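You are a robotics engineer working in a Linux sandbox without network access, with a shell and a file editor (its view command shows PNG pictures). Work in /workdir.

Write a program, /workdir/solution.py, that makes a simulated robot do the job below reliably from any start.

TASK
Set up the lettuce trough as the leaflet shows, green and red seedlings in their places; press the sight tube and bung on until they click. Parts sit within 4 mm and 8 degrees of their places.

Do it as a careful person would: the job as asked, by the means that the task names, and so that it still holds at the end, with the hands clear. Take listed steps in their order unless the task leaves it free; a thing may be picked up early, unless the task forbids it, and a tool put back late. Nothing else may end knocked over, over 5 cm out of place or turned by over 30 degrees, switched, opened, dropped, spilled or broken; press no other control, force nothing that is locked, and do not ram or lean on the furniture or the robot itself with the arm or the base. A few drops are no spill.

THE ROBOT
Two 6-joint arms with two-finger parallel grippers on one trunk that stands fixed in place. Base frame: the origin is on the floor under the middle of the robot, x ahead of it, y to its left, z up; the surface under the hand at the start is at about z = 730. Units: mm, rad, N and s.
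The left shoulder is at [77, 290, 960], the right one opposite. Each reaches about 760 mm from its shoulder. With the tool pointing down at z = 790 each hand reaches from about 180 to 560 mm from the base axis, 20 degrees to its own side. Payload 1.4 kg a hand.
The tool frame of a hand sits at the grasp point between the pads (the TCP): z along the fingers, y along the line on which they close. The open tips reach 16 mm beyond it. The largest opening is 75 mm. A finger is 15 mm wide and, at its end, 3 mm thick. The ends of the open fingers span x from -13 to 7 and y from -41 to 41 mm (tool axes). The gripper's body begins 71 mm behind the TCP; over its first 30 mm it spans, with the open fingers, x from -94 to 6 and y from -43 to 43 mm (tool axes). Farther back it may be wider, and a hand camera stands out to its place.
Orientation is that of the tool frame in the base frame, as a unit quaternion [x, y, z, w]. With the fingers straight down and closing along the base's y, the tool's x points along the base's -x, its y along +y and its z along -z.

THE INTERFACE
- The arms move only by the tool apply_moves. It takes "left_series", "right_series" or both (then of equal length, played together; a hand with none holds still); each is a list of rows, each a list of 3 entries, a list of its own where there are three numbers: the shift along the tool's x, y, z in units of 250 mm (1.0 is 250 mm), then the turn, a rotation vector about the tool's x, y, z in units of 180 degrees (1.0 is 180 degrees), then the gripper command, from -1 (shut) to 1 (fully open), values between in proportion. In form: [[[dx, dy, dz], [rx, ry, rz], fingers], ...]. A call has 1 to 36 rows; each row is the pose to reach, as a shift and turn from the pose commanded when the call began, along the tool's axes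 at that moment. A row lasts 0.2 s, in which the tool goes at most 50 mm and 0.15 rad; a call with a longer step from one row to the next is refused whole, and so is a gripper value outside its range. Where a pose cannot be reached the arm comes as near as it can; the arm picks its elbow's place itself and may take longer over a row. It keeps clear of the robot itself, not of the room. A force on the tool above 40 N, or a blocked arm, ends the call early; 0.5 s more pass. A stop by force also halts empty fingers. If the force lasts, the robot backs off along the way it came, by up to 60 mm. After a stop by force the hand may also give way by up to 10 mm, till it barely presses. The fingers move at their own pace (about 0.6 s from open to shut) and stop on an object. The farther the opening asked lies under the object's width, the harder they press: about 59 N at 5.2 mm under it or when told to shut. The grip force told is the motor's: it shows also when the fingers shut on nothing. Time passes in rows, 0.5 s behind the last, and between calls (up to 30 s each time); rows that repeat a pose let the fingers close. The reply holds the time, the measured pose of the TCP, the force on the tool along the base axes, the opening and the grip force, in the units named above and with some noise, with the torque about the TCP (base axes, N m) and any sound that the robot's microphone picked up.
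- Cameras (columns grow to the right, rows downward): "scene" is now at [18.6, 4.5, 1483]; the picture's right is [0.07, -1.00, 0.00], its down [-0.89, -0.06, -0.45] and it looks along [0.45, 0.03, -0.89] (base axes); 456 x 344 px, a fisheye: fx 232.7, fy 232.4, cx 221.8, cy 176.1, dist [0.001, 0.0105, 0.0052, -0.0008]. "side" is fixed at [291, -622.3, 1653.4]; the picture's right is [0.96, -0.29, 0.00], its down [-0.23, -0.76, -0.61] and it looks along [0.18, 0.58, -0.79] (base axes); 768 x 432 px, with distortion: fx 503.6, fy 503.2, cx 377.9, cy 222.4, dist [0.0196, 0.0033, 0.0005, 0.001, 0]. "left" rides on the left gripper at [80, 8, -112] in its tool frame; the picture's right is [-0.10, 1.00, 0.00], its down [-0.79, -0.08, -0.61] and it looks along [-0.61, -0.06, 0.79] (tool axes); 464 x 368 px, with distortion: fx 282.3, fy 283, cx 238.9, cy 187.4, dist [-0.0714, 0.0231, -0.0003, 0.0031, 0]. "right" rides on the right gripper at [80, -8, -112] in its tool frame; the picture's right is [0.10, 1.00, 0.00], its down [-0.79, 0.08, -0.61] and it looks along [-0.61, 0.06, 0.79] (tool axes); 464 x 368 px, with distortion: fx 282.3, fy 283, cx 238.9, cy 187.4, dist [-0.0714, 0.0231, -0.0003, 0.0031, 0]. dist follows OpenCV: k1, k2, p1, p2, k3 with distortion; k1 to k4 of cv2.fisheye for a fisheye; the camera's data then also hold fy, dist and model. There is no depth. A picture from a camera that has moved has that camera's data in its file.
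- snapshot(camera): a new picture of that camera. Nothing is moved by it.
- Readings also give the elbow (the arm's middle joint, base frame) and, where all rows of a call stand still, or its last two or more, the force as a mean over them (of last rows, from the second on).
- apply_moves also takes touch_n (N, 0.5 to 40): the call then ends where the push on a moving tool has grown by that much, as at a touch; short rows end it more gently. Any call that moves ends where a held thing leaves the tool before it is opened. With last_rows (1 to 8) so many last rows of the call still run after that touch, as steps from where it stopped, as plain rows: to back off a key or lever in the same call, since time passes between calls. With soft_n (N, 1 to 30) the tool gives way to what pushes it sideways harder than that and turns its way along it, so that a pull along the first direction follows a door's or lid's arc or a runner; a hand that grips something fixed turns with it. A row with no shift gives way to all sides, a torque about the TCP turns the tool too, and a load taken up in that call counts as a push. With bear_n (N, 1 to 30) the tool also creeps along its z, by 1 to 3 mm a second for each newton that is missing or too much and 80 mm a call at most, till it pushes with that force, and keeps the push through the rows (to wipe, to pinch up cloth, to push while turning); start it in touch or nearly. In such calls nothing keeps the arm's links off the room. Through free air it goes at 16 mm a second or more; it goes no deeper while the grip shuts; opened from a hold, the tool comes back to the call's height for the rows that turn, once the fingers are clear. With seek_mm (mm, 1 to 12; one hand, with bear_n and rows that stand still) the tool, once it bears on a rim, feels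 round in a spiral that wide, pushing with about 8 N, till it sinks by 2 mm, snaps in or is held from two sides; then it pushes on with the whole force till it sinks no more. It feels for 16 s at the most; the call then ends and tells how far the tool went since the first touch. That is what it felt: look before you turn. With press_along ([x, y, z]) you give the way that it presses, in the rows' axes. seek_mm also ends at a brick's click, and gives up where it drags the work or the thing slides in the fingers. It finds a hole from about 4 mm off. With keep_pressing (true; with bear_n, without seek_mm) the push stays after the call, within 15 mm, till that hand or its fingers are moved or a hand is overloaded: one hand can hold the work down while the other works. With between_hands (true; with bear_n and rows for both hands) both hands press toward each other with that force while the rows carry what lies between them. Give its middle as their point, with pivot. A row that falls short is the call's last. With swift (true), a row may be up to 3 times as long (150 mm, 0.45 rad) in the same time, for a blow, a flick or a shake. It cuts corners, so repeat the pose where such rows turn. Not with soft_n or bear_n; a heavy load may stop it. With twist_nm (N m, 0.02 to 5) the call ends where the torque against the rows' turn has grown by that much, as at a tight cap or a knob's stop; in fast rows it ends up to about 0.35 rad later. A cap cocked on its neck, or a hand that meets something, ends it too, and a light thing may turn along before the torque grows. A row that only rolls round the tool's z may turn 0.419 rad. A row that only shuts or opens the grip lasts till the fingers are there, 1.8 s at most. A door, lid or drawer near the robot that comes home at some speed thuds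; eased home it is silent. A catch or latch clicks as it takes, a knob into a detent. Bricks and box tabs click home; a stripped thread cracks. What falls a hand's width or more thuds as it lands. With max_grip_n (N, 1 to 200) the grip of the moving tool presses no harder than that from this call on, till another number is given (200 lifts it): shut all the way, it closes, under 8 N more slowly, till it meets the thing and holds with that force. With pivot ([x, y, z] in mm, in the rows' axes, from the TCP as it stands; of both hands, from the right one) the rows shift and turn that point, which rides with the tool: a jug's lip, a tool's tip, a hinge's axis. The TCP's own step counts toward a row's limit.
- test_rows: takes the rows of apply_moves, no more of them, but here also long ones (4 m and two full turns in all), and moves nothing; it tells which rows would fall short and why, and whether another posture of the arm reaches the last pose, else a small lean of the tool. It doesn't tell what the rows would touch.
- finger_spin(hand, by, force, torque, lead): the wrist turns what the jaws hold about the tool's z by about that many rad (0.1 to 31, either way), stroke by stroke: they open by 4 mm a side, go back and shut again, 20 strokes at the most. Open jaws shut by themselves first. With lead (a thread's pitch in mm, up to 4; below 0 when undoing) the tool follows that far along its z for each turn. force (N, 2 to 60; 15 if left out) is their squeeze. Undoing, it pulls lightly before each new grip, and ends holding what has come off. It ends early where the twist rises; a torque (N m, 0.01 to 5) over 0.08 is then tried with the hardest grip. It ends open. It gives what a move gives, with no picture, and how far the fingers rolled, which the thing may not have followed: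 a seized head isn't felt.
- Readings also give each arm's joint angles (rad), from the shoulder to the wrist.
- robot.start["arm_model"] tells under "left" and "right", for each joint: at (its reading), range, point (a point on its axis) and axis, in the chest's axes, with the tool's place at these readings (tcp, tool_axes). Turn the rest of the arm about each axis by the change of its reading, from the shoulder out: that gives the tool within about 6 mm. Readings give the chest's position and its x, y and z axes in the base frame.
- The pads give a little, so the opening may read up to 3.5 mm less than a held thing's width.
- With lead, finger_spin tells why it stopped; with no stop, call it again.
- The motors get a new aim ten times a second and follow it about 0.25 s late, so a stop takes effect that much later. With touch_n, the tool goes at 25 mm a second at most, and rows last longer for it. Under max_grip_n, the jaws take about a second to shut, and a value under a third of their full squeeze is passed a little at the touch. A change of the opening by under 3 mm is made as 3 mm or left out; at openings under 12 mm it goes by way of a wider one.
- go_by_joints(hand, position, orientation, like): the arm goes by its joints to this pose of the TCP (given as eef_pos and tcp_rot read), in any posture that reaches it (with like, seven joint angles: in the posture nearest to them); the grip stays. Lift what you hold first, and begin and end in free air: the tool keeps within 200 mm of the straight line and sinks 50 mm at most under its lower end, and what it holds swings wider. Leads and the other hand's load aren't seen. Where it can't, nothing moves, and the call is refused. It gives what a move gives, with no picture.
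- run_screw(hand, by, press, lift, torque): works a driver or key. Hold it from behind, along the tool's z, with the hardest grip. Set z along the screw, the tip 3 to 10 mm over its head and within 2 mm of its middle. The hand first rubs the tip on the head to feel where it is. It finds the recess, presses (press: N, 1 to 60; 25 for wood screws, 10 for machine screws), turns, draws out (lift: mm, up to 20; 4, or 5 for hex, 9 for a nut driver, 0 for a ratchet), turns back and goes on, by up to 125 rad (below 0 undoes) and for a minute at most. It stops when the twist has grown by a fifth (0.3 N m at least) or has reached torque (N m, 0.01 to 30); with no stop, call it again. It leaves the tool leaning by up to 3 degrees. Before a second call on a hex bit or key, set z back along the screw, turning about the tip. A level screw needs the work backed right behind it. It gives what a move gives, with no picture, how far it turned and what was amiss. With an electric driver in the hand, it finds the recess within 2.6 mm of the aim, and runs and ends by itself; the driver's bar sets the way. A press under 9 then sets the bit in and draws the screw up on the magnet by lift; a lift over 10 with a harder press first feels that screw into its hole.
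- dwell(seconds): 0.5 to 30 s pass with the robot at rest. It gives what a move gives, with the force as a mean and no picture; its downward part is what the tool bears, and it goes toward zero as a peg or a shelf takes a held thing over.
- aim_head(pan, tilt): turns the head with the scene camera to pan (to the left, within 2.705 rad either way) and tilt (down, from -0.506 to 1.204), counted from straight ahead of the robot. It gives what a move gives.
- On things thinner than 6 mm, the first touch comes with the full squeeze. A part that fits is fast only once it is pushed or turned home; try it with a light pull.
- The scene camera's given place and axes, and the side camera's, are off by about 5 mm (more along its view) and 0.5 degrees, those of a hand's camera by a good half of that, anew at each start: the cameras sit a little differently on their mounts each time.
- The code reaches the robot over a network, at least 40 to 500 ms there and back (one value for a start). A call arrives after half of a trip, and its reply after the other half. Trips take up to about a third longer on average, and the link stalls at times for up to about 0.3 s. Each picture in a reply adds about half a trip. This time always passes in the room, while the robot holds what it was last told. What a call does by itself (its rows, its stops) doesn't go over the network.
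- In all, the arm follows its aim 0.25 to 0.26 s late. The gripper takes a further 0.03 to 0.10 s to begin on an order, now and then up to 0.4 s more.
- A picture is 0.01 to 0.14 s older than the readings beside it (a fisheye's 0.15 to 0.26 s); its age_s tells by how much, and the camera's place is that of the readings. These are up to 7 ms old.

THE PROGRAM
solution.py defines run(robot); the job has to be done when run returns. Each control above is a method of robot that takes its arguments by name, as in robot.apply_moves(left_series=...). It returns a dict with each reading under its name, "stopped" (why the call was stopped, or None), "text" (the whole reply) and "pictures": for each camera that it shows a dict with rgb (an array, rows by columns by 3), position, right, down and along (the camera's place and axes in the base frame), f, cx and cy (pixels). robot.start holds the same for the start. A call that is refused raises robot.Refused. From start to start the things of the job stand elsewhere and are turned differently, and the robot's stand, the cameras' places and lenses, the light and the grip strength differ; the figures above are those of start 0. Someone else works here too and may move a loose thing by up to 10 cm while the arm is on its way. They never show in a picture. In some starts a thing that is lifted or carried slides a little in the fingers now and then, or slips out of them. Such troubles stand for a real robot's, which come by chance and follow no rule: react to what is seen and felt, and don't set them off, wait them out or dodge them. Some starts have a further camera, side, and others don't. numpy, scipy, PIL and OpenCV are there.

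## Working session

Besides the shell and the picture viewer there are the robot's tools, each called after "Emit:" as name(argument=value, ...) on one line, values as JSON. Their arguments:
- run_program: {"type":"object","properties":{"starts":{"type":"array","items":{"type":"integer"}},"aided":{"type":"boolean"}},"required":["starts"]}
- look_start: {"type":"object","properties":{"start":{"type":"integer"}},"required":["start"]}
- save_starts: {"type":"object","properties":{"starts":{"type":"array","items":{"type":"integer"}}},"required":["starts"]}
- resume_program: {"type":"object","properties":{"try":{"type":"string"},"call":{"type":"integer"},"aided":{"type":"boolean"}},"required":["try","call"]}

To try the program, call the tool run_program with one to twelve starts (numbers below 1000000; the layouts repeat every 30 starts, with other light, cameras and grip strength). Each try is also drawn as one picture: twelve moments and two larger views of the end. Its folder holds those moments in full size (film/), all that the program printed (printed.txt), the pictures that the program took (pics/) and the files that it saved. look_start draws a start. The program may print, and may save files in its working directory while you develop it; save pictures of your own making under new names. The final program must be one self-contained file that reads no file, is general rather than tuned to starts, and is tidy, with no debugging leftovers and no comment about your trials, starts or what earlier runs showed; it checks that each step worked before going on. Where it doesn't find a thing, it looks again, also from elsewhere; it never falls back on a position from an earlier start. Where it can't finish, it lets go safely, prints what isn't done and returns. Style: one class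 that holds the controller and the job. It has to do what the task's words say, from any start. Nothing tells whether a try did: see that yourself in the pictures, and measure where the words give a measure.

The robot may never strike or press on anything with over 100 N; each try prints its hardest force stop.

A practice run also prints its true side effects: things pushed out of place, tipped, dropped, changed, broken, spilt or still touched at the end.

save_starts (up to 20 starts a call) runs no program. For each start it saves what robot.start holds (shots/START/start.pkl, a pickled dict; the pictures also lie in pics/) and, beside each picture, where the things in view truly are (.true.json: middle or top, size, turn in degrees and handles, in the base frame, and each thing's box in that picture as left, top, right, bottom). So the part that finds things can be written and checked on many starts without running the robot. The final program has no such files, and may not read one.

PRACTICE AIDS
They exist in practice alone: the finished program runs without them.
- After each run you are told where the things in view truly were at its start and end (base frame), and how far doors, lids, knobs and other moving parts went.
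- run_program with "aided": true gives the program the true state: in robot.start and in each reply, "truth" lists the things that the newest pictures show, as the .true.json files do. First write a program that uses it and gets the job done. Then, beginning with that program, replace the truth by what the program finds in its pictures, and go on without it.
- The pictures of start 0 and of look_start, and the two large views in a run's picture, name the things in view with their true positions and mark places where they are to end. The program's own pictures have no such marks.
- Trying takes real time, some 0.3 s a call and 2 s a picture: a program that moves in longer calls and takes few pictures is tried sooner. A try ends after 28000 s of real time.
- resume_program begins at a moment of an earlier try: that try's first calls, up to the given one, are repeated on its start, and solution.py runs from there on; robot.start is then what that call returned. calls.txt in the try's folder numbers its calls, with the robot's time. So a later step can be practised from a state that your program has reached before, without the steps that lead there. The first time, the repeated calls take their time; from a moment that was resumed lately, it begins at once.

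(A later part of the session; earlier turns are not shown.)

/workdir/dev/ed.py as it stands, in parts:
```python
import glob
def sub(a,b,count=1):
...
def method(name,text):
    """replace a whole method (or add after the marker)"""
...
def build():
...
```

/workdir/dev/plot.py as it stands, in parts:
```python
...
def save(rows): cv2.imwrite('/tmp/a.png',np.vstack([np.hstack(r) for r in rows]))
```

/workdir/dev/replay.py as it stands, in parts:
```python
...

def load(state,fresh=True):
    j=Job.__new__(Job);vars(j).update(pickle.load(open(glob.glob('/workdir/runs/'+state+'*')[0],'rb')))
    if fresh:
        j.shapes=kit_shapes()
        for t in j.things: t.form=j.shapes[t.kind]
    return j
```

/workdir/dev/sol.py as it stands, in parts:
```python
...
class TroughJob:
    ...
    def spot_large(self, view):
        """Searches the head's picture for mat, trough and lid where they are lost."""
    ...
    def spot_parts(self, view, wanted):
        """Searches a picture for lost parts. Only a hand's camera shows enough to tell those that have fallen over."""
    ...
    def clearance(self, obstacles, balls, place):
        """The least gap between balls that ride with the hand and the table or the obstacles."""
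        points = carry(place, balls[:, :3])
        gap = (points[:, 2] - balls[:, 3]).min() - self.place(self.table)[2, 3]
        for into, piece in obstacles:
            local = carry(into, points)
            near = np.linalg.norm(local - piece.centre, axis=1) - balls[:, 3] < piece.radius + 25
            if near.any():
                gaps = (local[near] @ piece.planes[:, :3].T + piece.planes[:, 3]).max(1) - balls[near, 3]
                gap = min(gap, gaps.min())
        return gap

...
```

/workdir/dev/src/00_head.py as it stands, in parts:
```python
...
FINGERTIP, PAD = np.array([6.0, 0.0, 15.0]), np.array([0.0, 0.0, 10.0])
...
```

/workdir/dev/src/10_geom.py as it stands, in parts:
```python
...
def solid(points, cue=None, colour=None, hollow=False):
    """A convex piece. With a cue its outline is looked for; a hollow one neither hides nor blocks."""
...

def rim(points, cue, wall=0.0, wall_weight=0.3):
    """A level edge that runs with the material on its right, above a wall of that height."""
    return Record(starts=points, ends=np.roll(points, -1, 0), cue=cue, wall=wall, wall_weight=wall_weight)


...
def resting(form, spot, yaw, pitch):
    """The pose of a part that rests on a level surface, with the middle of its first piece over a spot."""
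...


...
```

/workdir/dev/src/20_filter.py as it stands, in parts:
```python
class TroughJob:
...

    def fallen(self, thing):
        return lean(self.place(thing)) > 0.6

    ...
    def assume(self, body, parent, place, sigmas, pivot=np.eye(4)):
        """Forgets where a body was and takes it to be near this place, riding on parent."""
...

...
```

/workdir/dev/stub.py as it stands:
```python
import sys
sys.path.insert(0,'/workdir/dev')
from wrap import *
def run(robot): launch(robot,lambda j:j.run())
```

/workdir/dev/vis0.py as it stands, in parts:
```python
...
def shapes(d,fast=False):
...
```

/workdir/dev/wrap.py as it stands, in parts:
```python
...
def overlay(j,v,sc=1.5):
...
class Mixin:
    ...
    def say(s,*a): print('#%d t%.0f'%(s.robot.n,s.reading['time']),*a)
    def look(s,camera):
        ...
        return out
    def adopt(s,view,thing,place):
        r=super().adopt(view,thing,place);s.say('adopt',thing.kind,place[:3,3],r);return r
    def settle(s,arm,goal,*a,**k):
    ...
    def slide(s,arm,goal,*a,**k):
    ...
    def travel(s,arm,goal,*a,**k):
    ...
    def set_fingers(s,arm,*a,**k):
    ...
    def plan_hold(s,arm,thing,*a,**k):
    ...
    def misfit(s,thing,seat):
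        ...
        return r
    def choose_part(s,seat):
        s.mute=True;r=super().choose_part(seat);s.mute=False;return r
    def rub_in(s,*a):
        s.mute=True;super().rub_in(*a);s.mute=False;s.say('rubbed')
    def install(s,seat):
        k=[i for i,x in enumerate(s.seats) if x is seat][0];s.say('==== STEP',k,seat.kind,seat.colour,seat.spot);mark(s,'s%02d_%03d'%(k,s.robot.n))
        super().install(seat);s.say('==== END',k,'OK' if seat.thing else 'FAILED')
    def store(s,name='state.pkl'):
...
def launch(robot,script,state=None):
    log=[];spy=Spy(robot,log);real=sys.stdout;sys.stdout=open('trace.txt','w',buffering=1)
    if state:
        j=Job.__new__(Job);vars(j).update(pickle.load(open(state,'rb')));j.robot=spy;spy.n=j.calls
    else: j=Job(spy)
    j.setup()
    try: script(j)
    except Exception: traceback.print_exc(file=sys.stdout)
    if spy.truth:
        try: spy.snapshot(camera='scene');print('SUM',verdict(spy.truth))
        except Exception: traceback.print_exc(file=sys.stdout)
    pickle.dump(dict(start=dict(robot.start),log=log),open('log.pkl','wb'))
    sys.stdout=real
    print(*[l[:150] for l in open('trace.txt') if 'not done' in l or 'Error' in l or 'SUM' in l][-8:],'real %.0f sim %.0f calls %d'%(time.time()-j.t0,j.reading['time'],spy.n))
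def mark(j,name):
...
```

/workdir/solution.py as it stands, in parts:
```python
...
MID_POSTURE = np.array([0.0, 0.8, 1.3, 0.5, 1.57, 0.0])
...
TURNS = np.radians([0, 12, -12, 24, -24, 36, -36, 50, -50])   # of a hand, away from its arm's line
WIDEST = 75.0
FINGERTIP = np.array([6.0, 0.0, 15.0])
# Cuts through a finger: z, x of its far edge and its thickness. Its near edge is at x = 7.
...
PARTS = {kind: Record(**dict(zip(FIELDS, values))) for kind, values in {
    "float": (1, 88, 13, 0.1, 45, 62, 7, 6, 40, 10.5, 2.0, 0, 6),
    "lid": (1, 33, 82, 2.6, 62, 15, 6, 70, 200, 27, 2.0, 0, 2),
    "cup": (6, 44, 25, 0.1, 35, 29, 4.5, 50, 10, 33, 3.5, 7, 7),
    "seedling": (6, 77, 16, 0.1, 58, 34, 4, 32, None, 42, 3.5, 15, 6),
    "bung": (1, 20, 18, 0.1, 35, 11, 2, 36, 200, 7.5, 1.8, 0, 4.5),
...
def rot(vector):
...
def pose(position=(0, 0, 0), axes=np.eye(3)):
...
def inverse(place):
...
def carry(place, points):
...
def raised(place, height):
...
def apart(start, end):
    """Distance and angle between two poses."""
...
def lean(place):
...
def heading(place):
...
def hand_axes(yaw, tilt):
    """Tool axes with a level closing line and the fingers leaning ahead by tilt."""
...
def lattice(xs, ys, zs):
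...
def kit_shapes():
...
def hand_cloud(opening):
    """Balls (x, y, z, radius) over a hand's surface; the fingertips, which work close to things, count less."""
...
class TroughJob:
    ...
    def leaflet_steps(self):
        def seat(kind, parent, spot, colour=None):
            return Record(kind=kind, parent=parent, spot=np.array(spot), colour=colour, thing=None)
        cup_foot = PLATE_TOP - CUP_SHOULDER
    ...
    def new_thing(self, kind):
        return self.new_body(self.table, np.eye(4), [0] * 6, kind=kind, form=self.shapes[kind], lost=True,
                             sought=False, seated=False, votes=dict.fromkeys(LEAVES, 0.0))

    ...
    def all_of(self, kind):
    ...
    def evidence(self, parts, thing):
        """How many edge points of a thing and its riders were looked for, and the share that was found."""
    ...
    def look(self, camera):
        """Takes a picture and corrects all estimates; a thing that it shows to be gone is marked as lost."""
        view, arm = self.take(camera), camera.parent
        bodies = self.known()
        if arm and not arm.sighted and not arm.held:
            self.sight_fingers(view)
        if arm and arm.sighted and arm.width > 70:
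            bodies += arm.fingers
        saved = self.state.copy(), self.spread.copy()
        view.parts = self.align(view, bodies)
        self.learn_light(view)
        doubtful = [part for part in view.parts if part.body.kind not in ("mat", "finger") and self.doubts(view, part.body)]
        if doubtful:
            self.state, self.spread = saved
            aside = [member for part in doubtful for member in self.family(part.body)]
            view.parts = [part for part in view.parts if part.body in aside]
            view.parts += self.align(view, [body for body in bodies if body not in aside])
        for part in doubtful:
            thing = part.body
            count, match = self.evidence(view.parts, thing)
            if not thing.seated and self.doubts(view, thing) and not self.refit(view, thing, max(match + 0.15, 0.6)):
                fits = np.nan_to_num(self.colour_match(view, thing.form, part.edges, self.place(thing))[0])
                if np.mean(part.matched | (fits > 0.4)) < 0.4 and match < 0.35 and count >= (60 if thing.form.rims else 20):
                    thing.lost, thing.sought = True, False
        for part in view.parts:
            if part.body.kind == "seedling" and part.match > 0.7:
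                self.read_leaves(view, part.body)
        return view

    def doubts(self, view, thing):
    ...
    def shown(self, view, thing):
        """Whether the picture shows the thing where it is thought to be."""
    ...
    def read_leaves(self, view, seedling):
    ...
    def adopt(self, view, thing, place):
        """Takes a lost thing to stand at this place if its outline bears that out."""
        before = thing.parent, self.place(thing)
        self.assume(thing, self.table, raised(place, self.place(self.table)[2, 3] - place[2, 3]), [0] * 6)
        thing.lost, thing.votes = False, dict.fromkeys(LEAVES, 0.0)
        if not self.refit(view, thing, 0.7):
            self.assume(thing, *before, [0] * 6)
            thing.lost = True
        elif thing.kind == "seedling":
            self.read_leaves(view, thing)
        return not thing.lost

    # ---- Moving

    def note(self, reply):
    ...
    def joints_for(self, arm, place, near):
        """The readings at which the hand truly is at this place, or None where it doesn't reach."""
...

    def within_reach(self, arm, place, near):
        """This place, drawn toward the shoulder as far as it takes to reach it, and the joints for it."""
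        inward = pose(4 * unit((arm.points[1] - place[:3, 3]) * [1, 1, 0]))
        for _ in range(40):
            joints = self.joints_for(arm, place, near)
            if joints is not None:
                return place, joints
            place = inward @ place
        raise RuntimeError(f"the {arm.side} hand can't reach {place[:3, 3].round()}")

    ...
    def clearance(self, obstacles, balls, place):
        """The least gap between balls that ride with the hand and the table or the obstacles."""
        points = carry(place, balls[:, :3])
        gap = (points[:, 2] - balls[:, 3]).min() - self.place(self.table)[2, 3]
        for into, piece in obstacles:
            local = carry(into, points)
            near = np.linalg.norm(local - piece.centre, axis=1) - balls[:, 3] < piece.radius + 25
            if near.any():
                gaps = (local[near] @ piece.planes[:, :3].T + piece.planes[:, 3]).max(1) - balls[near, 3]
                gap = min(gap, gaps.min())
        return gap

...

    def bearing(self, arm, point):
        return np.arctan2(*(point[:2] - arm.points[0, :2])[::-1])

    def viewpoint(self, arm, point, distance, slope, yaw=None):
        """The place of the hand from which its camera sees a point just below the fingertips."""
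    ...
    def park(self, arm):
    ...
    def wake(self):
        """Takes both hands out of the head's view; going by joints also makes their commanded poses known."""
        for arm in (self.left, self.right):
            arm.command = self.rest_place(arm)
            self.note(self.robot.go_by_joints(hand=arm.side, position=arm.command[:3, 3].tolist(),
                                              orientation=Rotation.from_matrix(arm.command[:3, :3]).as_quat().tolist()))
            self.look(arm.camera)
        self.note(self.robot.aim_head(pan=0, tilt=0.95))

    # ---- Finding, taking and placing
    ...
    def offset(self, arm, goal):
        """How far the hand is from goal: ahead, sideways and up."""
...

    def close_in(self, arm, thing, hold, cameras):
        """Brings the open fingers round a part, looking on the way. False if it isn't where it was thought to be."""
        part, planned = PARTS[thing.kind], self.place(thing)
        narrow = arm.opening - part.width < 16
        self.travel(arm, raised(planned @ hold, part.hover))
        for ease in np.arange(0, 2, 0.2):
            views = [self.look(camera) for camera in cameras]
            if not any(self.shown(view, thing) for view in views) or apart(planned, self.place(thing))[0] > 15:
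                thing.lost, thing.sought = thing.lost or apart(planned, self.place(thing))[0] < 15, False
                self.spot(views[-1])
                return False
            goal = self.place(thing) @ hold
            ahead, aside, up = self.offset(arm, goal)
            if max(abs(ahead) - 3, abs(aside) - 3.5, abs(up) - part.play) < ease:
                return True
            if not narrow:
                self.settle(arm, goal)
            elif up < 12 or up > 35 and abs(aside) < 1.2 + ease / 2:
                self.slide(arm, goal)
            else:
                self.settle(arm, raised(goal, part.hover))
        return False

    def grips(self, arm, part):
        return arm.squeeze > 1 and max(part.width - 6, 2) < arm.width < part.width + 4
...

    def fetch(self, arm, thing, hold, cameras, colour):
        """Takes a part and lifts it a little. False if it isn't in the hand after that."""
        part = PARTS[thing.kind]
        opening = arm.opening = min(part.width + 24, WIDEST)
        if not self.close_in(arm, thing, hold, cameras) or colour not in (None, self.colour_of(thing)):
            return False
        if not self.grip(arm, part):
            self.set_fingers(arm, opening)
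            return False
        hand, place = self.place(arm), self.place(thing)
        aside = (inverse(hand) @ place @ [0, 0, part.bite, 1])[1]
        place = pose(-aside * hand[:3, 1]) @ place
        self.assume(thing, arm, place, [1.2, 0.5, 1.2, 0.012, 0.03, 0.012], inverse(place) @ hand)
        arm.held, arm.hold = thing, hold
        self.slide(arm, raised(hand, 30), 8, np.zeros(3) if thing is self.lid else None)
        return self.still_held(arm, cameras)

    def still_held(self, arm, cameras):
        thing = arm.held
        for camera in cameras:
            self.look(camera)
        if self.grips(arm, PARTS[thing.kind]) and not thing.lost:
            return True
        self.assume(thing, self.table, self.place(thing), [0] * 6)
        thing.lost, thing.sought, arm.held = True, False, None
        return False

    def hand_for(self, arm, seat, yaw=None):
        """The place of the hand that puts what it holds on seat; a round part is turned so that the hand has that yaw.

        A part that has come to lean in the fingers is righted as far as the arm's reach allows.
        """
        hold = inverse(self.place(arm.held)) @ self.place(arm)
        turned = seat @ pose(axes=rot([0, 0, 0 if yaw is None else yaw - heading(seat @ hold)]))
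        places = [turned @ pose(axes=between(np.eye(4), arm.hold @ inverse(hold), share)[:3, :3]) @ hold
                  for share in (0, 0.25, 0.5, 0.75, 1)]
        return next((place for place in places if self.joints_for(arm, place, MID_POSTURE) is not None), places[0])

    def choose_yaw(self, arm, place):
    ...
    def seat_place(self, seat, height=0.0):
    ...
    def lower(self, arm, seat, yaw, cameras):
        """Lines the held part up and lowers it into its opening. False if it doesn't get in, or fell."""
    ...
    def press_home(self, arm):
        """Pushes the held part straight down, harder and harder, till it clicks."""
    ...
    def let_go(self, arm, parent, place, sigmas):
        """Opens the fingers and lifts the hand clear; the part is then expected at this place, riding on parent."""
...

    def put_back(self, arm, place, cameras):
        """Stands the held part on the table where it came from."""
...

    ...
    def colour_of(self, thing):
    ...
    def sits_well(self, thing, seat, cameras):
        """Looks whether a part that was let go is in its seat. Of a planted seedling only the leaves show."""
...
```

View /workdir/runs/043_start100/film.png

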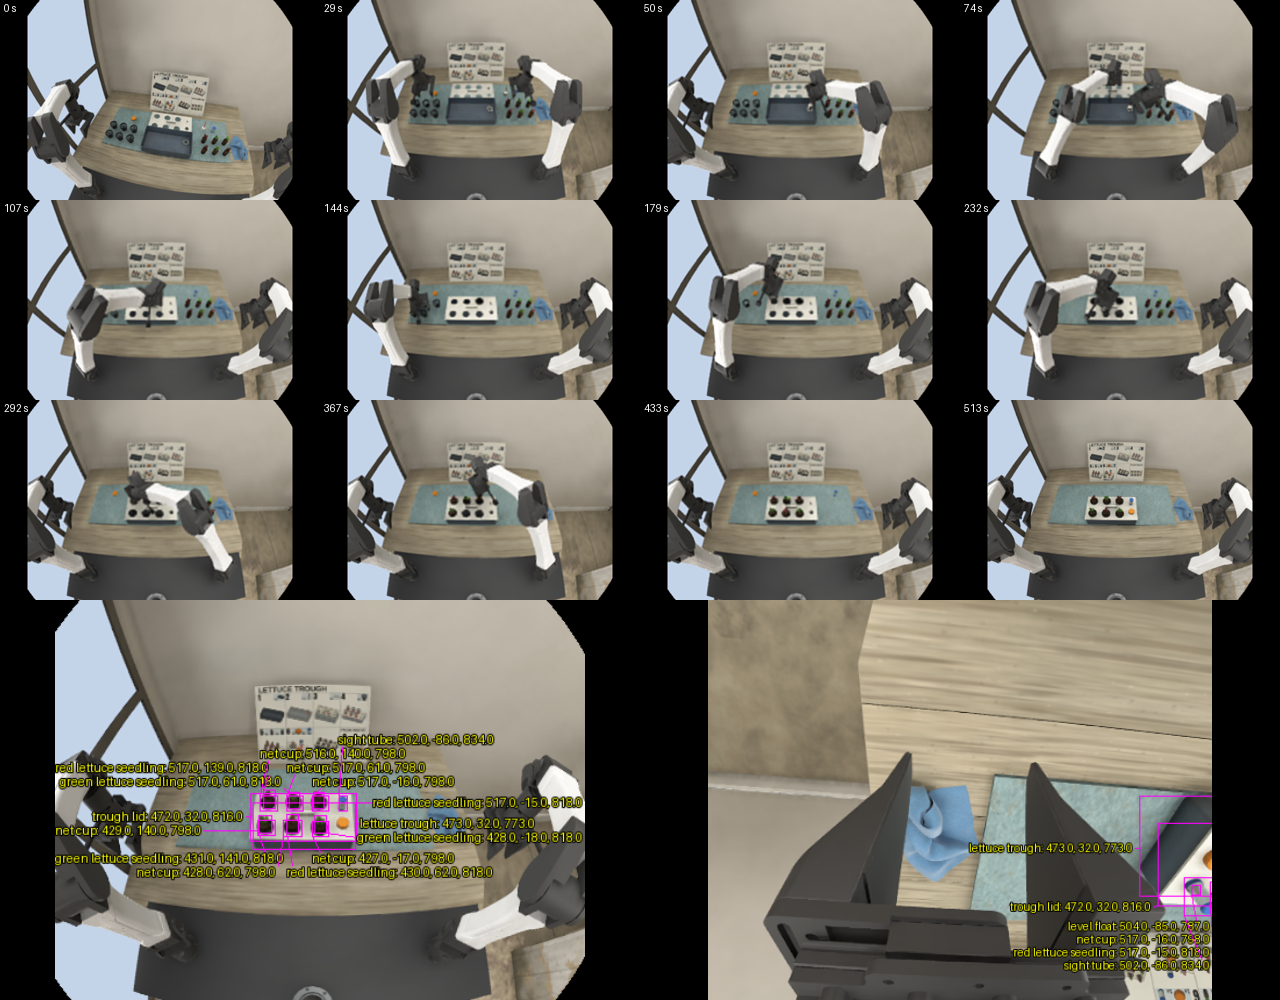

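```bash
cd /workdir; grep -h DROP runs/042*/trace.txt | cut -c1-220; ls runs/042_start1/*.pkl; cat dev/t_feas.py; du -sh runs; df -h . | tail -1
```

```text
DROP bung 26 [619.9 277.1 772.9] upright?
DROP tube 38 [ 657.4 -276.9  823.9] [([642.0, -279.0, 762.0], 0, -90.0)]
DROP cup 50 [511.4 368.4 781.4] upright?
DROP seedling 63 [ 552.9 -346.8  818.2] upright?
DROP float 75 [ 599.  -192.6  803.2] [([600.0, -207.0, 783.0], 0, -91.0)]
DROP cup 87 [589.9 243.  801.5] upright?
DROP bung 26 [618.1 281.1 821.3] upright?
DROP tube 38 [ 674.5 -247.5  816.2] [([672.0, -280.0, 751.0], 90, -87.0)]
DROP cup 50 [591.1 241.2 835.4] upright?
DROP seedling 63 [ 635.2 -315.1  802.9] [([503.0, -309.0, 755.0], 86, 50.0)]
DROP float 75 [ 629.8 -181.   837.2] [([606.0, -209.0, 783.0], 0, -91.0)]
DROP cup 87 [542.4 266.9 837.7] upright?
DROP seedling 100 [ 635.4 -251.   850.1] [([503.0, -309.0, 755.0], 86, 50.0)]
DROP bung 26 [599.1 287.7 782.1] upright?
DROP tube 38 [ 665.1 -257.1  857.5] [([634.0, -267.0, 762.0], 0, -90.0)]
DROP cup 50 [642.9 409.2 835.7] [([680.0, 430.0, 760.0], 78, -76.0)]
DROP cup 104 [548.  264.9 812.7] [([680.0, 430.0, 760.0], 78, -76.0)]
DROP bung 26 [638.7 280.7 810.1] upright?
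DROP tube 38 [ 618.9 -237.8  826.1] [([587.0, -275.0, 751.0], 90, -91.0)]
DROP cup 50 [613.4 314.5 864.9] upright?
DROP seedling 63 [ 542.1 -185.8  829.4] upright?
DROP float 75 [ 680.7 -178.2  825.8] [([637.0, -209.0, 783.0], 0, -91.0)]
DROP cup 87 [632.  236.  818.6] upright?
DROP seedling 100 [ 653.4 -338.4  871.8] upright?
DROP bung 22 [580.2 284.9 785.7] upright?
DROP tube 34 [ 645.4 -251.4  851. ] [([624.0, -277.0, 762.0], 0, -91.0)]
DROP cup 46 [582.6 231.7 855.9] upright?
DROP seedling 61 [ 565.9 -247.2  819.2] upright?
DROP cup 75 [581.8 342.1 863.8] upright?
DROP seedling 88 [ 591.3 -327.8  836.7] upright?
DROP bung 26 [612.7 293.7 803.6] upright?
DROP tube 38 [ 641.1 -237.1  854. ] [([600.0, -273.0, 751.0], 90, -90.0)]
DROP cup 50 [549.3 317.4 817.3] upright?
DROP seedling 63 [ 621.6 -349.6  802.4] upright?
DROP float 75 [ 631.  -201.9  828.9] [([628.0, -204.0, 783.0], 0, -90.0)]
DROP cup 87 [582.2 331.2 804.7] [([547.0, 302.0, 760.0], 77, -131.0)]
DROP seedling 102 [ 516.4 -318.1  814.4] upright?
DROP bung 26 [611.4 283.2 815.6] upright?
DROP tube 38 [ 644.5 -256.6  850.8] [([629.0, -274.0, 762.0], 0, -90.0)]
DROP cup 50 [521.6 354.1 808.1] [([485.0, 380.0, 760.0], 77, -84.0)]
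DROP seedling 63 [ 642.3 -326.7  855.4] upright?
DROP float 75 [ 593.7 -180.8  818.7] [([565.0, -178.0, 752.0], 90, -108.0)]
DROP cup 87 [523.3 424.9 869.4] [([487.0, 379.0, 760.0], 77, -84.0), ([462.0, 426.0, 760.0], 78, -66.0)]
DROP seedling 100 [ 546.7 -314.8  843.9] upright?
DROP bung 26 [643.2 304.8 824.1] upright?
DROP tube 38 [ 634.1 -261.6  827.9] [([637.0, -281.0, 762.0], 0, -92.0)]
DROP cup 50 [622.7 264.6 870.7] upright?
DROP seedling 63 [ 641.3 -313.3  814.7] upright?
DROP float 77 [ 608.8 -203.8  792.1] [([560.0, -177.0, 752.0], 90, -113.0)]
DROP cup 89 [550.7 314.2 838. ] upright?
DROP seedling 102 [ 626.2 -176.1  862.6] upright?
runs/042_start1/d_bung_026.pkl
runs/042_start1/d_cup_050.pkl
runs/042_start1/d_cup_087.pkl
runs/042_start1/d_float_075.pkl
runs/042_start1/d_seedling_063.pkl
runs/042_start1/d_seedling_100.pkl
runs/042_start1/d_tube_038.pkl
runs/042_start1/log.pkl
from replay import *
j=load('041_start4/s08');arm=j.right;z=j.place(j.table)[2,3]
def ok(x,y,yaw,tilt,h):
    A=hand_axes(np.radians(yaw),np.radians(tilt));P=pose(np.array([x,y,z+h])-A@PAD,A)
    return all(j.joints_for(arm,raised(P,u),MID_POSTURE) is not None for u in (0,50))
yaws=range(-180,180,15)
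print('yaw       ',''.join('%-4d'%y for y in yaws[::2]))
for x,y in ((440,-290),(500,-290),(560,-290),(620,-290),(680,-290),(500,-150),(500,0),(600,-150)):
    for tilt in (-35,-20,0,30,55):
        print(x,y,'%3d'%tilt,' '.join('#' if ok(x,y,yaw,tilt,15) else '.' for yaw in yaws))
4.9G	runs
/dev/vda        252G  6.5G   75G   8% /
```

```bash
cd /workdir/dev; cp stub.py ../solution.py; cat > e1.py <<'EOF'
import sys;sys.path.insert(0,'/workdir/dev')
from ed import *
sub('''                             sought=False, seated=False, votes''','''                             seen=False, sought=False, seated=False, votes''')
sub('''            return Record(kind=kind, parent=parent, spot=np.array(spot), colour=colour, thing=None)''',
    '''            return Record(kind=kind, parent=parent, spot=np.array(spot), colour=colour, thing=None, tries=0)''')
sub('''        elif thing.kind == "seedling":
            self.read_leaves(view, thing)
        return not thing.lost
''','''        elif thing.kind == "seedling":
            self.read_leaves(view, thing)
        thing.seen |= not thing.lost
        return not thing.lost
''')
sub('''                    thing.lost, thing.sought = True, False
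        for part in view.parts:''','''                    self.lose(thing)
        for part in view.parts:''')
sub('''    def fallen(self, thing):''','''    def lose(self, thing):
        thing.form, thing.lost, thing.sought, thing.seated = self.shapes[thing.kind], True, False, False

    def fallen(self, thing):''')
sub('''        for into, piece in obstacles:
            local''','''        for into, piece in obstacles if gap > 0 else []:
            local''')
sub('''    def within_reach(self, arm, place, near):''','''    def reaches(self, arm, place):
        return self.joints_for(arm, place, MID_POSTURE) is not None

    def within_reach(self, arm, place, near):''')
sub('''if self.joints_for(arm, place, MID_POSTURE) is not None), places[0])''','''if self.reaches(arm, place)), places[0])''')
sub('''        self.note(self.robot.aim_head(pan=0, tilt=0.95))
''','')
sub('''    def bearing(self, arm, point):''','''    def arms_for(self, point):
        """Both arms, first the one that is better placed for this point."""
        return (self.left, self.right) if point[1] > -100 else (self.right, self.left)

    def bearing(self, arm, point):''')
method('search','''
    def survey(self, wanted):
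        """Looks for lost things with the head, and aims it elsewhere if trough, lid or mat don't show."""
        for arm in (self.left, self.right):
            self.park(arm)
        for pan, tilt in ((0, 0.95), (0.3, 0.8), (-0.3, 1.1)):
            self.note(self.robot.aim_head(pan=pan, tilt=tilt))
            view = self.look(self.head)
            self.spot_large(view)
            if not (self.mat.lost or self.trough.lost or self.lid.lost):
                break
        self.spot_parts(view, wanted)

    def overlook(self, point):
        """Looks down on a point with a hand's camera, as steeply as its arm allows."""
        arm, other = self.arms_for(point - [0, 100, 0])
        places = [self.viewpoint(arm, point, 330, slope) for slope in (1.25, 1.1, 0.95, 0.8)]
        self.park(other)
        arm.opening = WIDEST
        self.travel(arm, next((place for place in places if self.reaches(arm, place)), places[-1]))
        return self.look(arm.camera)

    def search(self):
        """Looks for what is newly lost: parts first where they were last seen, then all over the mat."""
        wanted = [thing for thing in self.things if thing.lost and not thing.sought]
        if any(thing.form.rims or not thing.seen for thing in wanted):
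            self.survey([thing for thing in wanted if not thing.seen])
        parts, level = [thing for thing in wanted if not thing.form.rims], self.place(self.table)[2, 3]
        points = [np.clip(self.place(thing)[:3, 3] + [ahead, 0, 0], [430, -420, level], [680, 420, level])
                  for ahead in (60, 130) for thing in parts if thing.seen]
        points += [np.array([x, sign * y, level]) for x, y in ((520, 300), (640, 270), (450, 400), (560, 100))
                   for sign in (-1, 1)]
        for point in points:
            if any(thing.lost for thing in parts) and not self.trough.lost:
                self.spot_parts(self.overlook(point), parts)
        for thing in wanted:
            thing.sought = True
''')
method('close_in','''
    def close_in(self, arm, thing, hold, cameras):
        """Brings the open fingers round a part, looking on the way. False if it isn't where it was thought to be."""
        part, planned = PARTS[thing.kind], self.place(thing)
        narrow, play = arm.opening - part.width < 16, 2.5 if self.fallen(thing) else part.play
        self.travel(arm, raised(planned @ hold, part.hover))
        for ease in np.arange(0, 2, 0.2):
            views = [self.look(camera) for camera in cameras]
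            if any(self.doubts(view, thing) for view in views) and not any(self.shown(view, thing) for view in views):
                self.lose(thing)
            if thing.lost or apart(planned, self.place(thing))[0] > 15:
                return False
            goal = self.place(thing) @ hold
            ahead, aside, up = self.offset(arm, goal)
            if max(abs(ahead) - 3, abs(aside) - 3.5, abs(up) - play) < ease:
                return True
            if not narrow:
                self.settle(arm, goal)
            elif up < 12 or up > 35 and abs(aside) < 1.2 + ease / 2:
                self.slide(arm, goal)
            else:
                self.settle(arm, raised(goal, part.hover))
        return False
''')
sub('''            self.set_fingers(arm, opening)
            return False''','''            self.set_fingers(arm, opening)
            self.lose(thing)
            return False''')
sub('''        thing.lost, thing.sought, arm.held = True, False, None
        return False''','''        self.lose(thing)
        arm.held = None
        return False''')
sub('''    def fetch(self, arm, thing, hold, cameras, colour):''','''    def fetch(self, arm, thing, hold, cameras, colour=None):''')
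sub('''colour not in (None, self.colour_of(thing)):''','''self.unlike(thing, colour) > 0:''')
method('put_back','''
    def put_down(self, arm, place, cameras):
        """Sets the held part down on the table at this place; one that leans a little tips upright."""
        goal, form = place @ arm.hold, arm.held.form
        self.travel(arm, raised(goal, 30))
        if self.still_held(arm, cameras):
            self.slide(arm, raised(goal, -1), 7, np.zeros(3))
            if 0.1 < lean(place) < 0.6:
                place = resting(form, place[:3, 3] - [0, 0, place[2, 3] - self.place(self.table)[2, 3]], 0, 0)
            self.let_go(arm, self.table, place, [3, 3, 1.5, 0, 0, 0.02])

    # ---- Standing up a part that has fallen over

    def shifts(self, arm, kind, start, targets, obstacles, margin):
        """The holds and targets by which the arm can move a lying part, with that margin to all else."""
        part = PARTS[kind]
        balls, point = hand_cloud(min(part.width + 24, WIDEST)), carry(start, [0, 0, part.bite + 7])

        def fits(hand):
            return self.clearance(obstacles, balls, hand) > margin and \\
                self.reaches(arm, hand) and self.reaches(arm, raised(hand, 60))

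        for tilt in SIDE_TILTS:
            for axes in (hand_axes(heading(start), tilt), hand_axes(heading(start) + np.pi, tilt)):
                hand = pose(point - axes @ PAD, axes)
                if fits(hand):
                    hold = inverse(start) @ hand
                    yield from ((hold, target) for target in targets if fits(target @ hold))

    def plan_righting(self, arm, thing):
        """A hold on a fallen part and a free place where it then stands, or else lies so that it can be stood up."""
        obstacles, start = self.obstacles(thing), self.place(thing)
        spots = lattice(range(340, 600, 40), arm.sign * np.array([170, 230, 290]), [self.place(self.table)[2, 3]])
        room = [self.clearance(obstacles, np.array([[0, 0, 0, 150.0]]), pose(spot), 300) for spot in spots]
        spots = spots[np.argsort(0.3 * abs(spots[:, 0] - 470) - np.array(room))[:4]]
        upright, lying = ([resting(thing.form, spot, self.bearing(arm, spot) + turn, pitch)
                           for pitch in pitches for spot in spots for turn in np.radians(np.arange(0, 360, 30))]
                          for pitches in ((0, 0.2), (PARTS[thing.kind].lying,)))
        for margin in (12, 5):
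            plan = next(self.shifts(arm, thing.kind, start, upright, obstacles, margin), None)
            if plan is None and any(self.shifts(arm, thing.kind, start, [start], obstacles, margin)):
                handy = [place for place in lying if any(self.shifts(arm, thing.kind, place, upright, obstacles, 14))]
                plan = next(self.shifts(arm, thing.kind, start, handy, obstacles, margin), None)
            if plan:
                return plan
        return None

    def stand_up(self, thing):
        """One attempt to stand a fallen part up, or to bring it nearer to that. False if there is no way."""
        arm, other = self.arms_for(self.place(thing)[:3, 3] - [0, 100, 0])
        plan = self.plan_righting(arm, thing)
        if plan:
            self.park(other)
            if self.fetch(arm, thing, plan[0], [arm.camera]):
                self.put_down(arm, plan[1], [arm.camera])
        return bool(plan)
''')
method('colour_of','''
    def unlike(self, thing, colour):
        """How much more a seedling's leaves have looked like another colour than this one."""
        return max(thing.votes.values()) - thing.votes[colour] if colour else 0
''')
method('choose_part','''
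    def advance(self, seat):
        """Works on a seat with the handiest loose part, standing and near ones first. False if none can be taken."""
        loose = [thing for thing in self.all_of(seat.kind)
                 if not thing.lost and not thing.seated and self.unlike(thing, seat.colour) < 0.5]
        loose.sort(key=lambda thing: (self.unlike(thing, seat.colour), self.fallen(thing),
                                      self.misfit(thing, seat)[0] > 30, np.hypot(*self.place(thing)[:2, 3])))
        seat.tries += 1
        for thing in loose:
            if self.fallen(thing):
                if self.stand_up(thing):
                    return True
                continue
            for arm in self.arms_for(self.place(thing)[:3, 3]):
                hold = self.plan_hold(arm, thing, self.seat_place(seat, PARTS[seat.kind].release))
                if hold is not None:
                    self.install(seat, thing, arm, hold)
                    return True
        return False
''')
method('install','''
    def install(self, seat, thing, arm, hold):
        """One attempt at a step of the leaflet."""
        part, other, cameras = PARTS[seat.kind], self.left if arm is self.right else self.right, [arm.camera]
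        if thing is self.lid:
            other.opening, cameras = WIDEST, [other.camera, arm.camera]
            corner = carry(self.place(self.trough), [20, other.sign * 110, 70])
            self.travel(other, self.viewpoint(other, corner, 280, 0.6, -0.7 * other.sign))
        else:
            self.park(other)
        origin = self.place(thing)
        if not self.fetch(arm, thing, hold, cameras, seat.colour):
            return
        for _ in range(3):
            if self.trough.lost:
                self.survey([])
            yaw = None if thing is self.lid else self.choose_yaw(arm, self.seat_place(seat, part.release))
            self.travel(arm, self.hand_for(arm, self.seat_place(seat, max(part.entry + 12, 30)), yaw))
            if self.lower(arm, seat, yaw, cameras) and (seat.kind not in ("bung", "tube") or self.press_home(arm)):
                sigmas = [0.7, 0.7, 1, 0.004, 0.004, 0.004] if thing is self.lid else [1, 1, 1, 0.02, 0.02, 0]
                self.let_go(arm, seat.parent, self.seat_place(seat), sigmas)
                if self.sits_well(thing, seat, cameras):
                    seat.thing, thing.seated = thing, True
                elif seat.colour:
                    self.lose(thing)
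            if not arm.held:
                return
        self.put_down(arm, origin, cameras)
''')
method('run','''
    def work(self):
        """Fills the seats in the leaflet's order; within one step, a seat that nothing can be done for waits."""
        for kind in PARTS:
            idle = 0
            while seats := [seat for seat in self.seats if seat.kind == kind and not seat.thing]:
                self.search()
                if self.trough.lost or not any(self.advance(seat) for seat in seats if seat.tries < 12):
                    idle += 1
                    if idle > 2:
                        return
                    for thing in self.all_of(kind) + [self.trough] * self.trough.lost:
                        if not thing.seated:
                            self.lose(thing)

    def run(self):
        self.wake()
        self.work()
        for arm in (self.left, self.right):
            self.park(arm)
        for seat in self.seats:
            if not seat.thing:
                print("not done:", seat.kind)
''')
sub('''WIDEST = 75.0
''','''SIDE_TILTS = np.radians([30, 20, 10, 0, -10, -18, -24, -30, -36, 38, 44, 50])   # of a hand that takes a lying part
WIDEST = 75.0
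''')
sub('''        room = [self.clearance(obstacles, np.array([[0, 0, 0, 150.0]]), pose(spot), 300) for spot in spots]
        spots = spots[np.argsort(0.3 * abs(spots[:, 0] - 470) - np.array(room))[:4]]
''','''        room = np.array([self.clearance(obstacles, np.array([[0, 0, 130, 130.0]]), raised(pose(spot), 1e-3)) for spot in spots])
        spots = spots[np.argsort(0.3 * abs(spots[:, 0] - 470) - room)[:4]]
''')
build()
EOF
python3 e1.py; python3 - <<'EOF'
import re
s=open('/workdir/dev/wrap.py').read()
s=s.replace('''    def adopt(s,view,thing,place):
        r=super().adopt(view,thing,place);s.say('adopt',thing.kind,place[:3,3],r);return r''','''    def adopt(s,view,thing,support,place):
        r=super().adopt(view,thing,support,place)
        P=s.place(thing) if r else place
        s.say('adopt',thing.kind,P[:3,3],'lean %.0f head %.0f'%(np.degrees(lean(P)),np.degrees(heading(P))),r,*([s.evidence(view.parts,thing),thing.votes] if r else []))
        if r and s.robot.n: Image.fromarray(overlay(s,view)).save('ov/%03d.jpg'%s.robot.n,quality=88)
        return r
    def plan_righting(s,arm,thing):
        t=time.time();s.focus=thing;r=super().plan_righting(arm,thing)
        d=lambda M:'%s yaw %.0f tilt %.0f'%(M[:3,3],np.degrees(heading(M)),np.degrees(np.arctan2((rot([0,0,-heading(M)])@M[:3,2])[0],-M[2,2])))
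        s.say('RIGHT',thing.kind,s.place(thing)[:3,3],'head %.0f'%np.degrees(heading(s.place(thing))),*([None] if r is None else ['pick',d(s.place(thing)@r[0]),'put',d(r[1]@r[0]),'lean %.0f'%np.degrees(lean(r[1]))]),'took %.1f'%(time.time()-t))
        return r''')
s=s.replace('''    def choose_part(s,seat):
        s.mute=True;r=super().choose_part(seat);s.mute=False;return r
''','')
s=s.replace('''    def install(s,seat):
        k=[i for i,x in enumerate(s.seats) if x is seat][0];s.say('==== STEP',k,seat.kind,seat.colour,seat.spot);mark(s,'s%02d_%03d'%(k,s.robot.n))
        super().install(seat);s.say('==== END',k,'OK' if seat.thing else 'FAILED')''','''    def install(s,*a):
        s.mute=False;super().install(*a)
    def advance(s,seat):
        k=[i for i,x in enumerate(s.seats) if x is seat][0];s.say('==== STEP',k,seat.kind,seat.colour,seat.spot);mark(s,'s%02d_%03d'%(k,s.robot.n))
        s.mute=True;r=super().advance(seat);s.mute=False;s.say('==== END',k,'OK' if seat.thing else 'FAILED' if r else 'FAILED no plan');return r''')
s=s.replace('''j.robot=spy;spy.n=j.calls''','''j.robot=spy;spy.n=j.calls;upgrade(j)''')
s+='''
def upgrade(j):
    j.shapes=kit_shapes()
    for t in j.things:
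        if not hasattr(t,'seen'): t.seen=True
        t.form=j.shapes['planted' if t.kind=='seedling' and t.seated else t.kind]
    for x in j.seats:
        if not hasattr(x,'tries'): x.tries=0
'''
open('/workdir/dev/wrap.py','w').write(s)
s=open('/workdir/dev/replay.py').read()
s=s[:s.index('    if fresh')]+'    upgrade(j)\n    return j\n'
open('/workdir/dev/replay.py','w').write(s)
EOF
python3 --version
```

```text
Python 3.13.15
```

```bash
cd /workdir/dev; cat > e1.py <<'EOF'
import sys;sys.path.insert(0,'/workdir/dev')
from ed import *
sub('''        room = np.array([self.clearance(obstacles, np.array([[0, 0, 130, 130.0]]), raised(pose(spot), 1e-3)) for spot in spots])
        spots = spots[np.argsort(0.3 * abs(spots[:, 0] - 470) - room)[:4]]
''','''        room = np.min([outside(piece, carry(into, spots + [0, 0, 20])) for into, piece in obstacles], axis=0)
        spots = spots[np.argsort(0.3 * abs(spots[:, 0] - 470) - np.minimum(room, 130))[:4]]
''')
sub('''                gaps = (local[near] @ piece.planes[:, :3].T + piece.planes[:, 3]).max(1) - balls[near, 3]
                gap = min(gap, gaps.min())
''','''                gap = min(gap, (outside(piece, local[near]) - balls[near, 3]).min())
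''')
sub('''def rim(points,''','''def outside(piece, points):
    """How far points lie outside a solid."""
    return (points @ piece.planes[:, :3].T + piece.planes[:, 3]).max(1)


def rim(points,''')
build()
EOF
python3 e1.py; cat > t_right.py <<'EOF'
from replay import *
class R: n=0
for state,kind,spots in (('041_start4/s13','seedling',[(480,-280),(560,-280),(620,-220),(600,-350)]),('041_start4/s00','float',[(600,-200),(690,-200)]),('041_start4/s07','cup',[(500,300),(600,400),(680,430)]),('041_start4/s15','tube',[(600,-275),(690,-280)])):
    j=load(state);j.robot=R
    th=[t for t in j.all_of(kind) if not t.seated][0]
    for x,y in spots:
        for yaw in range(0,360,60):
            P=resting(th.form,np.array([x,y,j.place(j.table)[2,3]]),np.radians(yaw),PARTS[kind].lying)
            j.assume(th,j.table,P,[0]*6);j.plan_righting(j.left if y>0 else j.right,th)
EOF
timeout 550 python3 t_right.py | sed -e 's/^#0 t[0-9]* RIGHT//' -e 's/  */ /g'
```

```text
 seedling [ 450.9 -280. 756.5] head -0 pick [ 486.8 -280. 768.1] yaw -0 tilt 30 put [ 465.8 -286.5 768.1] yaw 31 tilt 30 lean 86 took 4.0
 seedling [ 465.5 -305.2 756.5] head 60 pick [ 487.4 -267.1 769. ] yaw 60 tilt -18 put [ 454. -290.1 791.6] yaw 1 tilt 56 lean 11 took 0.1
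 seedling [ 494.5 -305.2 756.5] head 120 pick [ 471.6 -265.4 768.1] yaw -60 tilt 30 put [ 457.8 -294.1 793.2] yaw -119 tilt -44 lean 11 took 0.1
 seedling [ 509.1 -280. 756.5] head 180 pick [ 463.2 -280. 768.1] yaw -0 tilt 30 put [ 457.8 -294.1 793.2] yaw -119 tilt -44 lean 11 took 0.1
 seedling [ 494.5 -254.8 756.5] head -120 pick [ 471.6 -294.6 768.1] yaw 60 tilt 30 put [ 457.8 -294.1 793.2] yaw -119 tilt -44 lean 11 took 0.1
 seedling [ 465.5 -254.8 756.5] head -60 pick [ 487.4 -292.9 769. ] yaw -60 tilt -18 put [ 454. -290.1 791.6] yaw 1 tilt 56 lean 11 took 0.1
 seedling [ 530.9 -280. 756.5] head -0 pick [ 566.8 -280. 768.1] yaw -0 tilt 30 put [ 465.8 -286.5 768.1] yaw 31 tilt 30 lean 86 took 3.9
 seedling [ 545.5 -305.2 756.5] head 60 pick [ 563.4 -274.1 768.1] yaw 60 tilt 30 put [ 465.8 -286.5 768.1] yaw 31 tilt 30 lean 86 took 3.9
 seedling [ 574.5 -305.2 756.5] head 120 pick [ 551.6 -265.4 768.1] yaw -60 tilt 30 put [ 457.8 -294.1 793.2] yaw -119 tilt -44 lean 11 took 0.1
 seedling [ 589.1 -280. 756.5] head 180 pick [ 543.2 -280. 768.1] yaw -0 tilt 30 put [ 457.8 -294.1 793.2] yaw -119 tilt -44 lean 11 took 0.1
 seedling [ 574.5 -254.8 756.5] head -120 pick [ 551.6 -294.6 768.1] yaw 60 tilt 30 put [ 457.8 -294.1 793.2] yaw -119 tilt -44 lean 11 took 0.1
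 seedling [ 545.5 -254.8 756.5] head -60 pick [ 563.4 -285.9 768.1] yaw -60 tilt 30 put [ 465.8 -286.5 768.1] yaw 31 tilt 30 lean 86 took 4.1
 seedling [ 590.9 -220. 756.5] head -0 pick [ 626.8 -220. 768.1] yaw -0 tilt 30 put [ 465.8 -286.5 768.1] yaw 31 tilt 30 lean 86 took 4.1
 seedling [ 605.5 -245.2 756.5] head 60 pick [ 623.4 -214.1 768.1] yaw 60 tilt 30 put [ 465.8 -286.5 768.1] yaw 31 tilt 30 lean 86 took 3.9
 seedling [ 634.5 -245.2 756.5] head 120 None took 0.3
 seedling [ 649.1 -220. 756.5] head 180 pick [ 602. -220. 767.3] yaw -0 tilt 38 put [ 456.4 -296.5 790.9] yaw -119 tilt -48 lean 0 took 0.1
 seedling [ 634.5 -194.8 756.5] head -120 None took 0.3
 seedling [ 605.5 -194.8 756.5] head -60 pick [ 624.4 -227.5 769. ] yaw 120 tilt -18 put [ 464.2 -282.3 769. ] yaw -119 tilt -18 lean 86 took 3.9
 seedling [ 570.9 -350. 756.5] head -0 pick [ 606.8 -350. 768.1] yaw -0 tilt 30 put [ 465.8 -286.5 768.1] yaw 31 tilt 30 lean 86 took 3.9
 seedling [ 585.5 -375.2 756.5] head 60 pick [ 603.4 -344.1 768.1] yaw 60 tilt 30 put [ 465.8 -286.5 768.1] yaw 31 tilt 30 lean 86 took 3.9
 seedling [ 614.5 -375.2 756.5] head 120 pick [ 591.6 -335.4 768.1] yaw -60 tilt 30 put [ 457.8 -294.1 793.2] yaw -119 tilt -44 lean 11 took 0.1
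 seedling [ 629.1 -350. 756.5] head 180 pick [ 583.2 -350. 768.1] yaw -0 tilt 30 put [ 457.8 -294.1 793.2] yaw -119 tilt -44 lean 11 took 0.1
 seedling [ 614.5 -324.8 756.5] head -120 pick [ 591.6 -364.6 768.1] yaw 60 tilt 30 put [ 457.8 -294.1 793.2] yaw -119 tilt -44 lean 11 took 0.1
 seedling [ 585.5 -324.8 756.5] head -60 pick [ 603.4 -355.9 768.1] yaw -60 tilt 30 put [ 465.8 -286.5 768.1] yaw 31 tilt 30 lean 86 took 3.9
 float [ 584.8 -200. 749.7] head -0 None took 0.3
 float [ 592.4 -213.2 749.7] head 60 None took 0.3
 float [ 607.6 -213.2 749.7] head 120 pick [ 570.6 -149.1 758.4] yaw -60 tilt 30 put [ 337.6 -238.3 810.7] yaw -106 tilt -60 lean 0 took 0.1
 float [ 615.2 -200. 749.7] head 180 None took 0.1
 float [ 607.6 -186.8 749.7] head -120 pick [ 571.4 -249.5 759.1] yaw 60 tilt 20 put [ 337.4 -239. 809.1] yaw -106 tilt -70 lean 0 took 1.2
 float [ 592.4 -186.8 749.7] head -60 None took 0.1
 float [ 674.8 -200. 749.7] head -0 None took 1.6
 float [ 682.4 -213.2 749.7] head 60 None took 0.3
 float [ 697.6 -213.2 749.7] head 120 None took 0.4
 float [ 705.2 -200. 749.7] head 180 pick [ 631.3 -200. 758.4] yaw -0 tilt 30 put [ 337.6 -238.3 810.7] yaw -106 tilt -60 lean 0 took 0.1
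 float [ 697.6 -186.8 749.7] head -120 None took 0.3
 float [ 682.4 -186.8 749.7] head -60 None took 0.4
 cup [461. 300. 759.9] head -0 pick [491.1 300. 776.4] yaw -0 tilt 30 put [451.1 290.2 776.4] yaw -1 tilt 30 lean 77 took 3.0
 cup [480.5 266.2 759.9] head 60 pick [498.9 298.1 777.6] yaw 60 tilt -10 put [450.9 290.2 786.7] yaw -1 tilt 56 lean 11 took 0.1
 cup [519.5 266.2 759.9] head 120 pick [499.5 301. 776.4] yaw -60 tilt 30 put [460.2 297.4 785.2] yaw 89 tilt -47 lean 0 took 0.0
 cup [539. 300. 759.9] head 180 pick [498.9 300. 776.4] yaw -0 tilt 30 put [460.2 297.4 785.2] yaw 89 tilt -47 lean 0 took 0.0
 cup [519.5 333.8 759.9] head -120 pick [500.2 300.4 777.2] yaw 60 tilt 20 put [460.2 298. 788.1] yaw 89 tilt -46 lean 11 took 0.1
 cup [480.5 333.8 759.9] head -60 pick [495.5 307.7 776.4] yaw -60 tilt 30 put [451.1 290.2 776.4] yaw -1 tilt 30 lean 77 took 3.0
 cup [561. 400. 759.9] head -0 pick [591.1 400. 776.4] yaw -0 tilt 30 put [451.1 290.2 776.4] yaw -1 tilt 30 lean 77 took 3.1
 cup [580.5 366.2 759.9] head 60 pick [595.5 392.3 776.4] yaw 60 tilt 30 put [451.1 290.2 776.4] yaw -1 tilt 30 lean 77 took 3.0
 cup [619.5 366.2 759.9] head 120 pick [599.9 400.1 776.9] yaw 120 tilt -24 put [452. 290.2 784.4] yaw -1 tilt 53 lean 0 took 0.1
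 cup [639. 400. 759.9] head 180 pick [598.9 400. 776.4] yaw -0 tilt 30 put [460.2 297.4 785.2] yaw 89 tilt -47 lean 0 took 0.0
 cup [619.5 433.8 759.9] head -120 pick [599.5 399. 776.4] yaw 60 tilt 30 put [460.2 297.4 785.2] yaw 89 tilt -47 lean 0 took 0.0
 cup [580.5 433.8 759.9] head -60 pick [596.5 406.1 777.3] yaw 120 tilt -18 put [463.6 296. 777.3] yaw 59 tilt -18 lean 77 took 3.2
 cup [641. 430. 759.9] head -0 pick [669.9 430. 775.6] yaw -0 tilt 38 put [449.9 290.3 775.6] yaw -1 tilt 38 lean 77 took 3.1
 cup [660.5 396.2 759.9] head 60 None took 0.5
 cup [699.5 396.2 759.9] head 120 None took 0.5
 cup [719. 430. 759.9] head 180 pick [677. 430. 775.] yaw -0 tilt 44 put [460.1 295.5 786.8] yaw 89 tilt -33 lean 0 took 0.2
 cup [699.5 463.8 759.9] head -120 None took 0.5
 cup [660.5 463.8 759.9] head -60 None took 0.5
 tube [ 557.3 -275. 755.7] head -0 None took 1.7
 tube [ 578.7 -312. 755.7] head 60 None took 1.7
 tube [ 621.3 -312. 755.7] head 120 pick [ 604.8 -283.3 764.9] yaw 120 tilt -24 put [ 449.1 -290.3 780.1] yaw 1 tilt 54 lean 11 took 0.1
 tube [ 642.7 -275. 755.7] head 180 pick [ 608.7 -275. 764.4] yaw -0 tilt 30 put [ 455.1 -299. 781. ] yaw -119 tilt -48 lean 11 took 0.2
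 tube [ 621.3 -238. 755.7] head -120 pick [ 603.9 -268.3 763.9] yaw -120 tilt -36 put [ 451.9 -290.2 778.4] yaw 1 tilt 54 lean 0 took 0.1
 tube [ 578.7 -238. 755.7] head -60 None took 1.6
 tube [ 647.3 -280. 755.7] head -0 None took 1.0
 tube [ 668.7 -317. 755.7] head 60 None took 0.4
 tube [ 711.3 -317. 755.7] head 120 None took 0.5
 tube [ 732.7 -280. 755.7] head 180 pick [ 697.5 -280. 763.6] yaw -0 tilt 38 put [ 455.6 -298.1 781.9] yaw -119 tilt -40 lean 11 took 0.3
 tube [ 711.3 -243. 755.7] head -120 None took 0.4
 tube [ 668.7 -243. 755.7] head -60 None took 0.4
```

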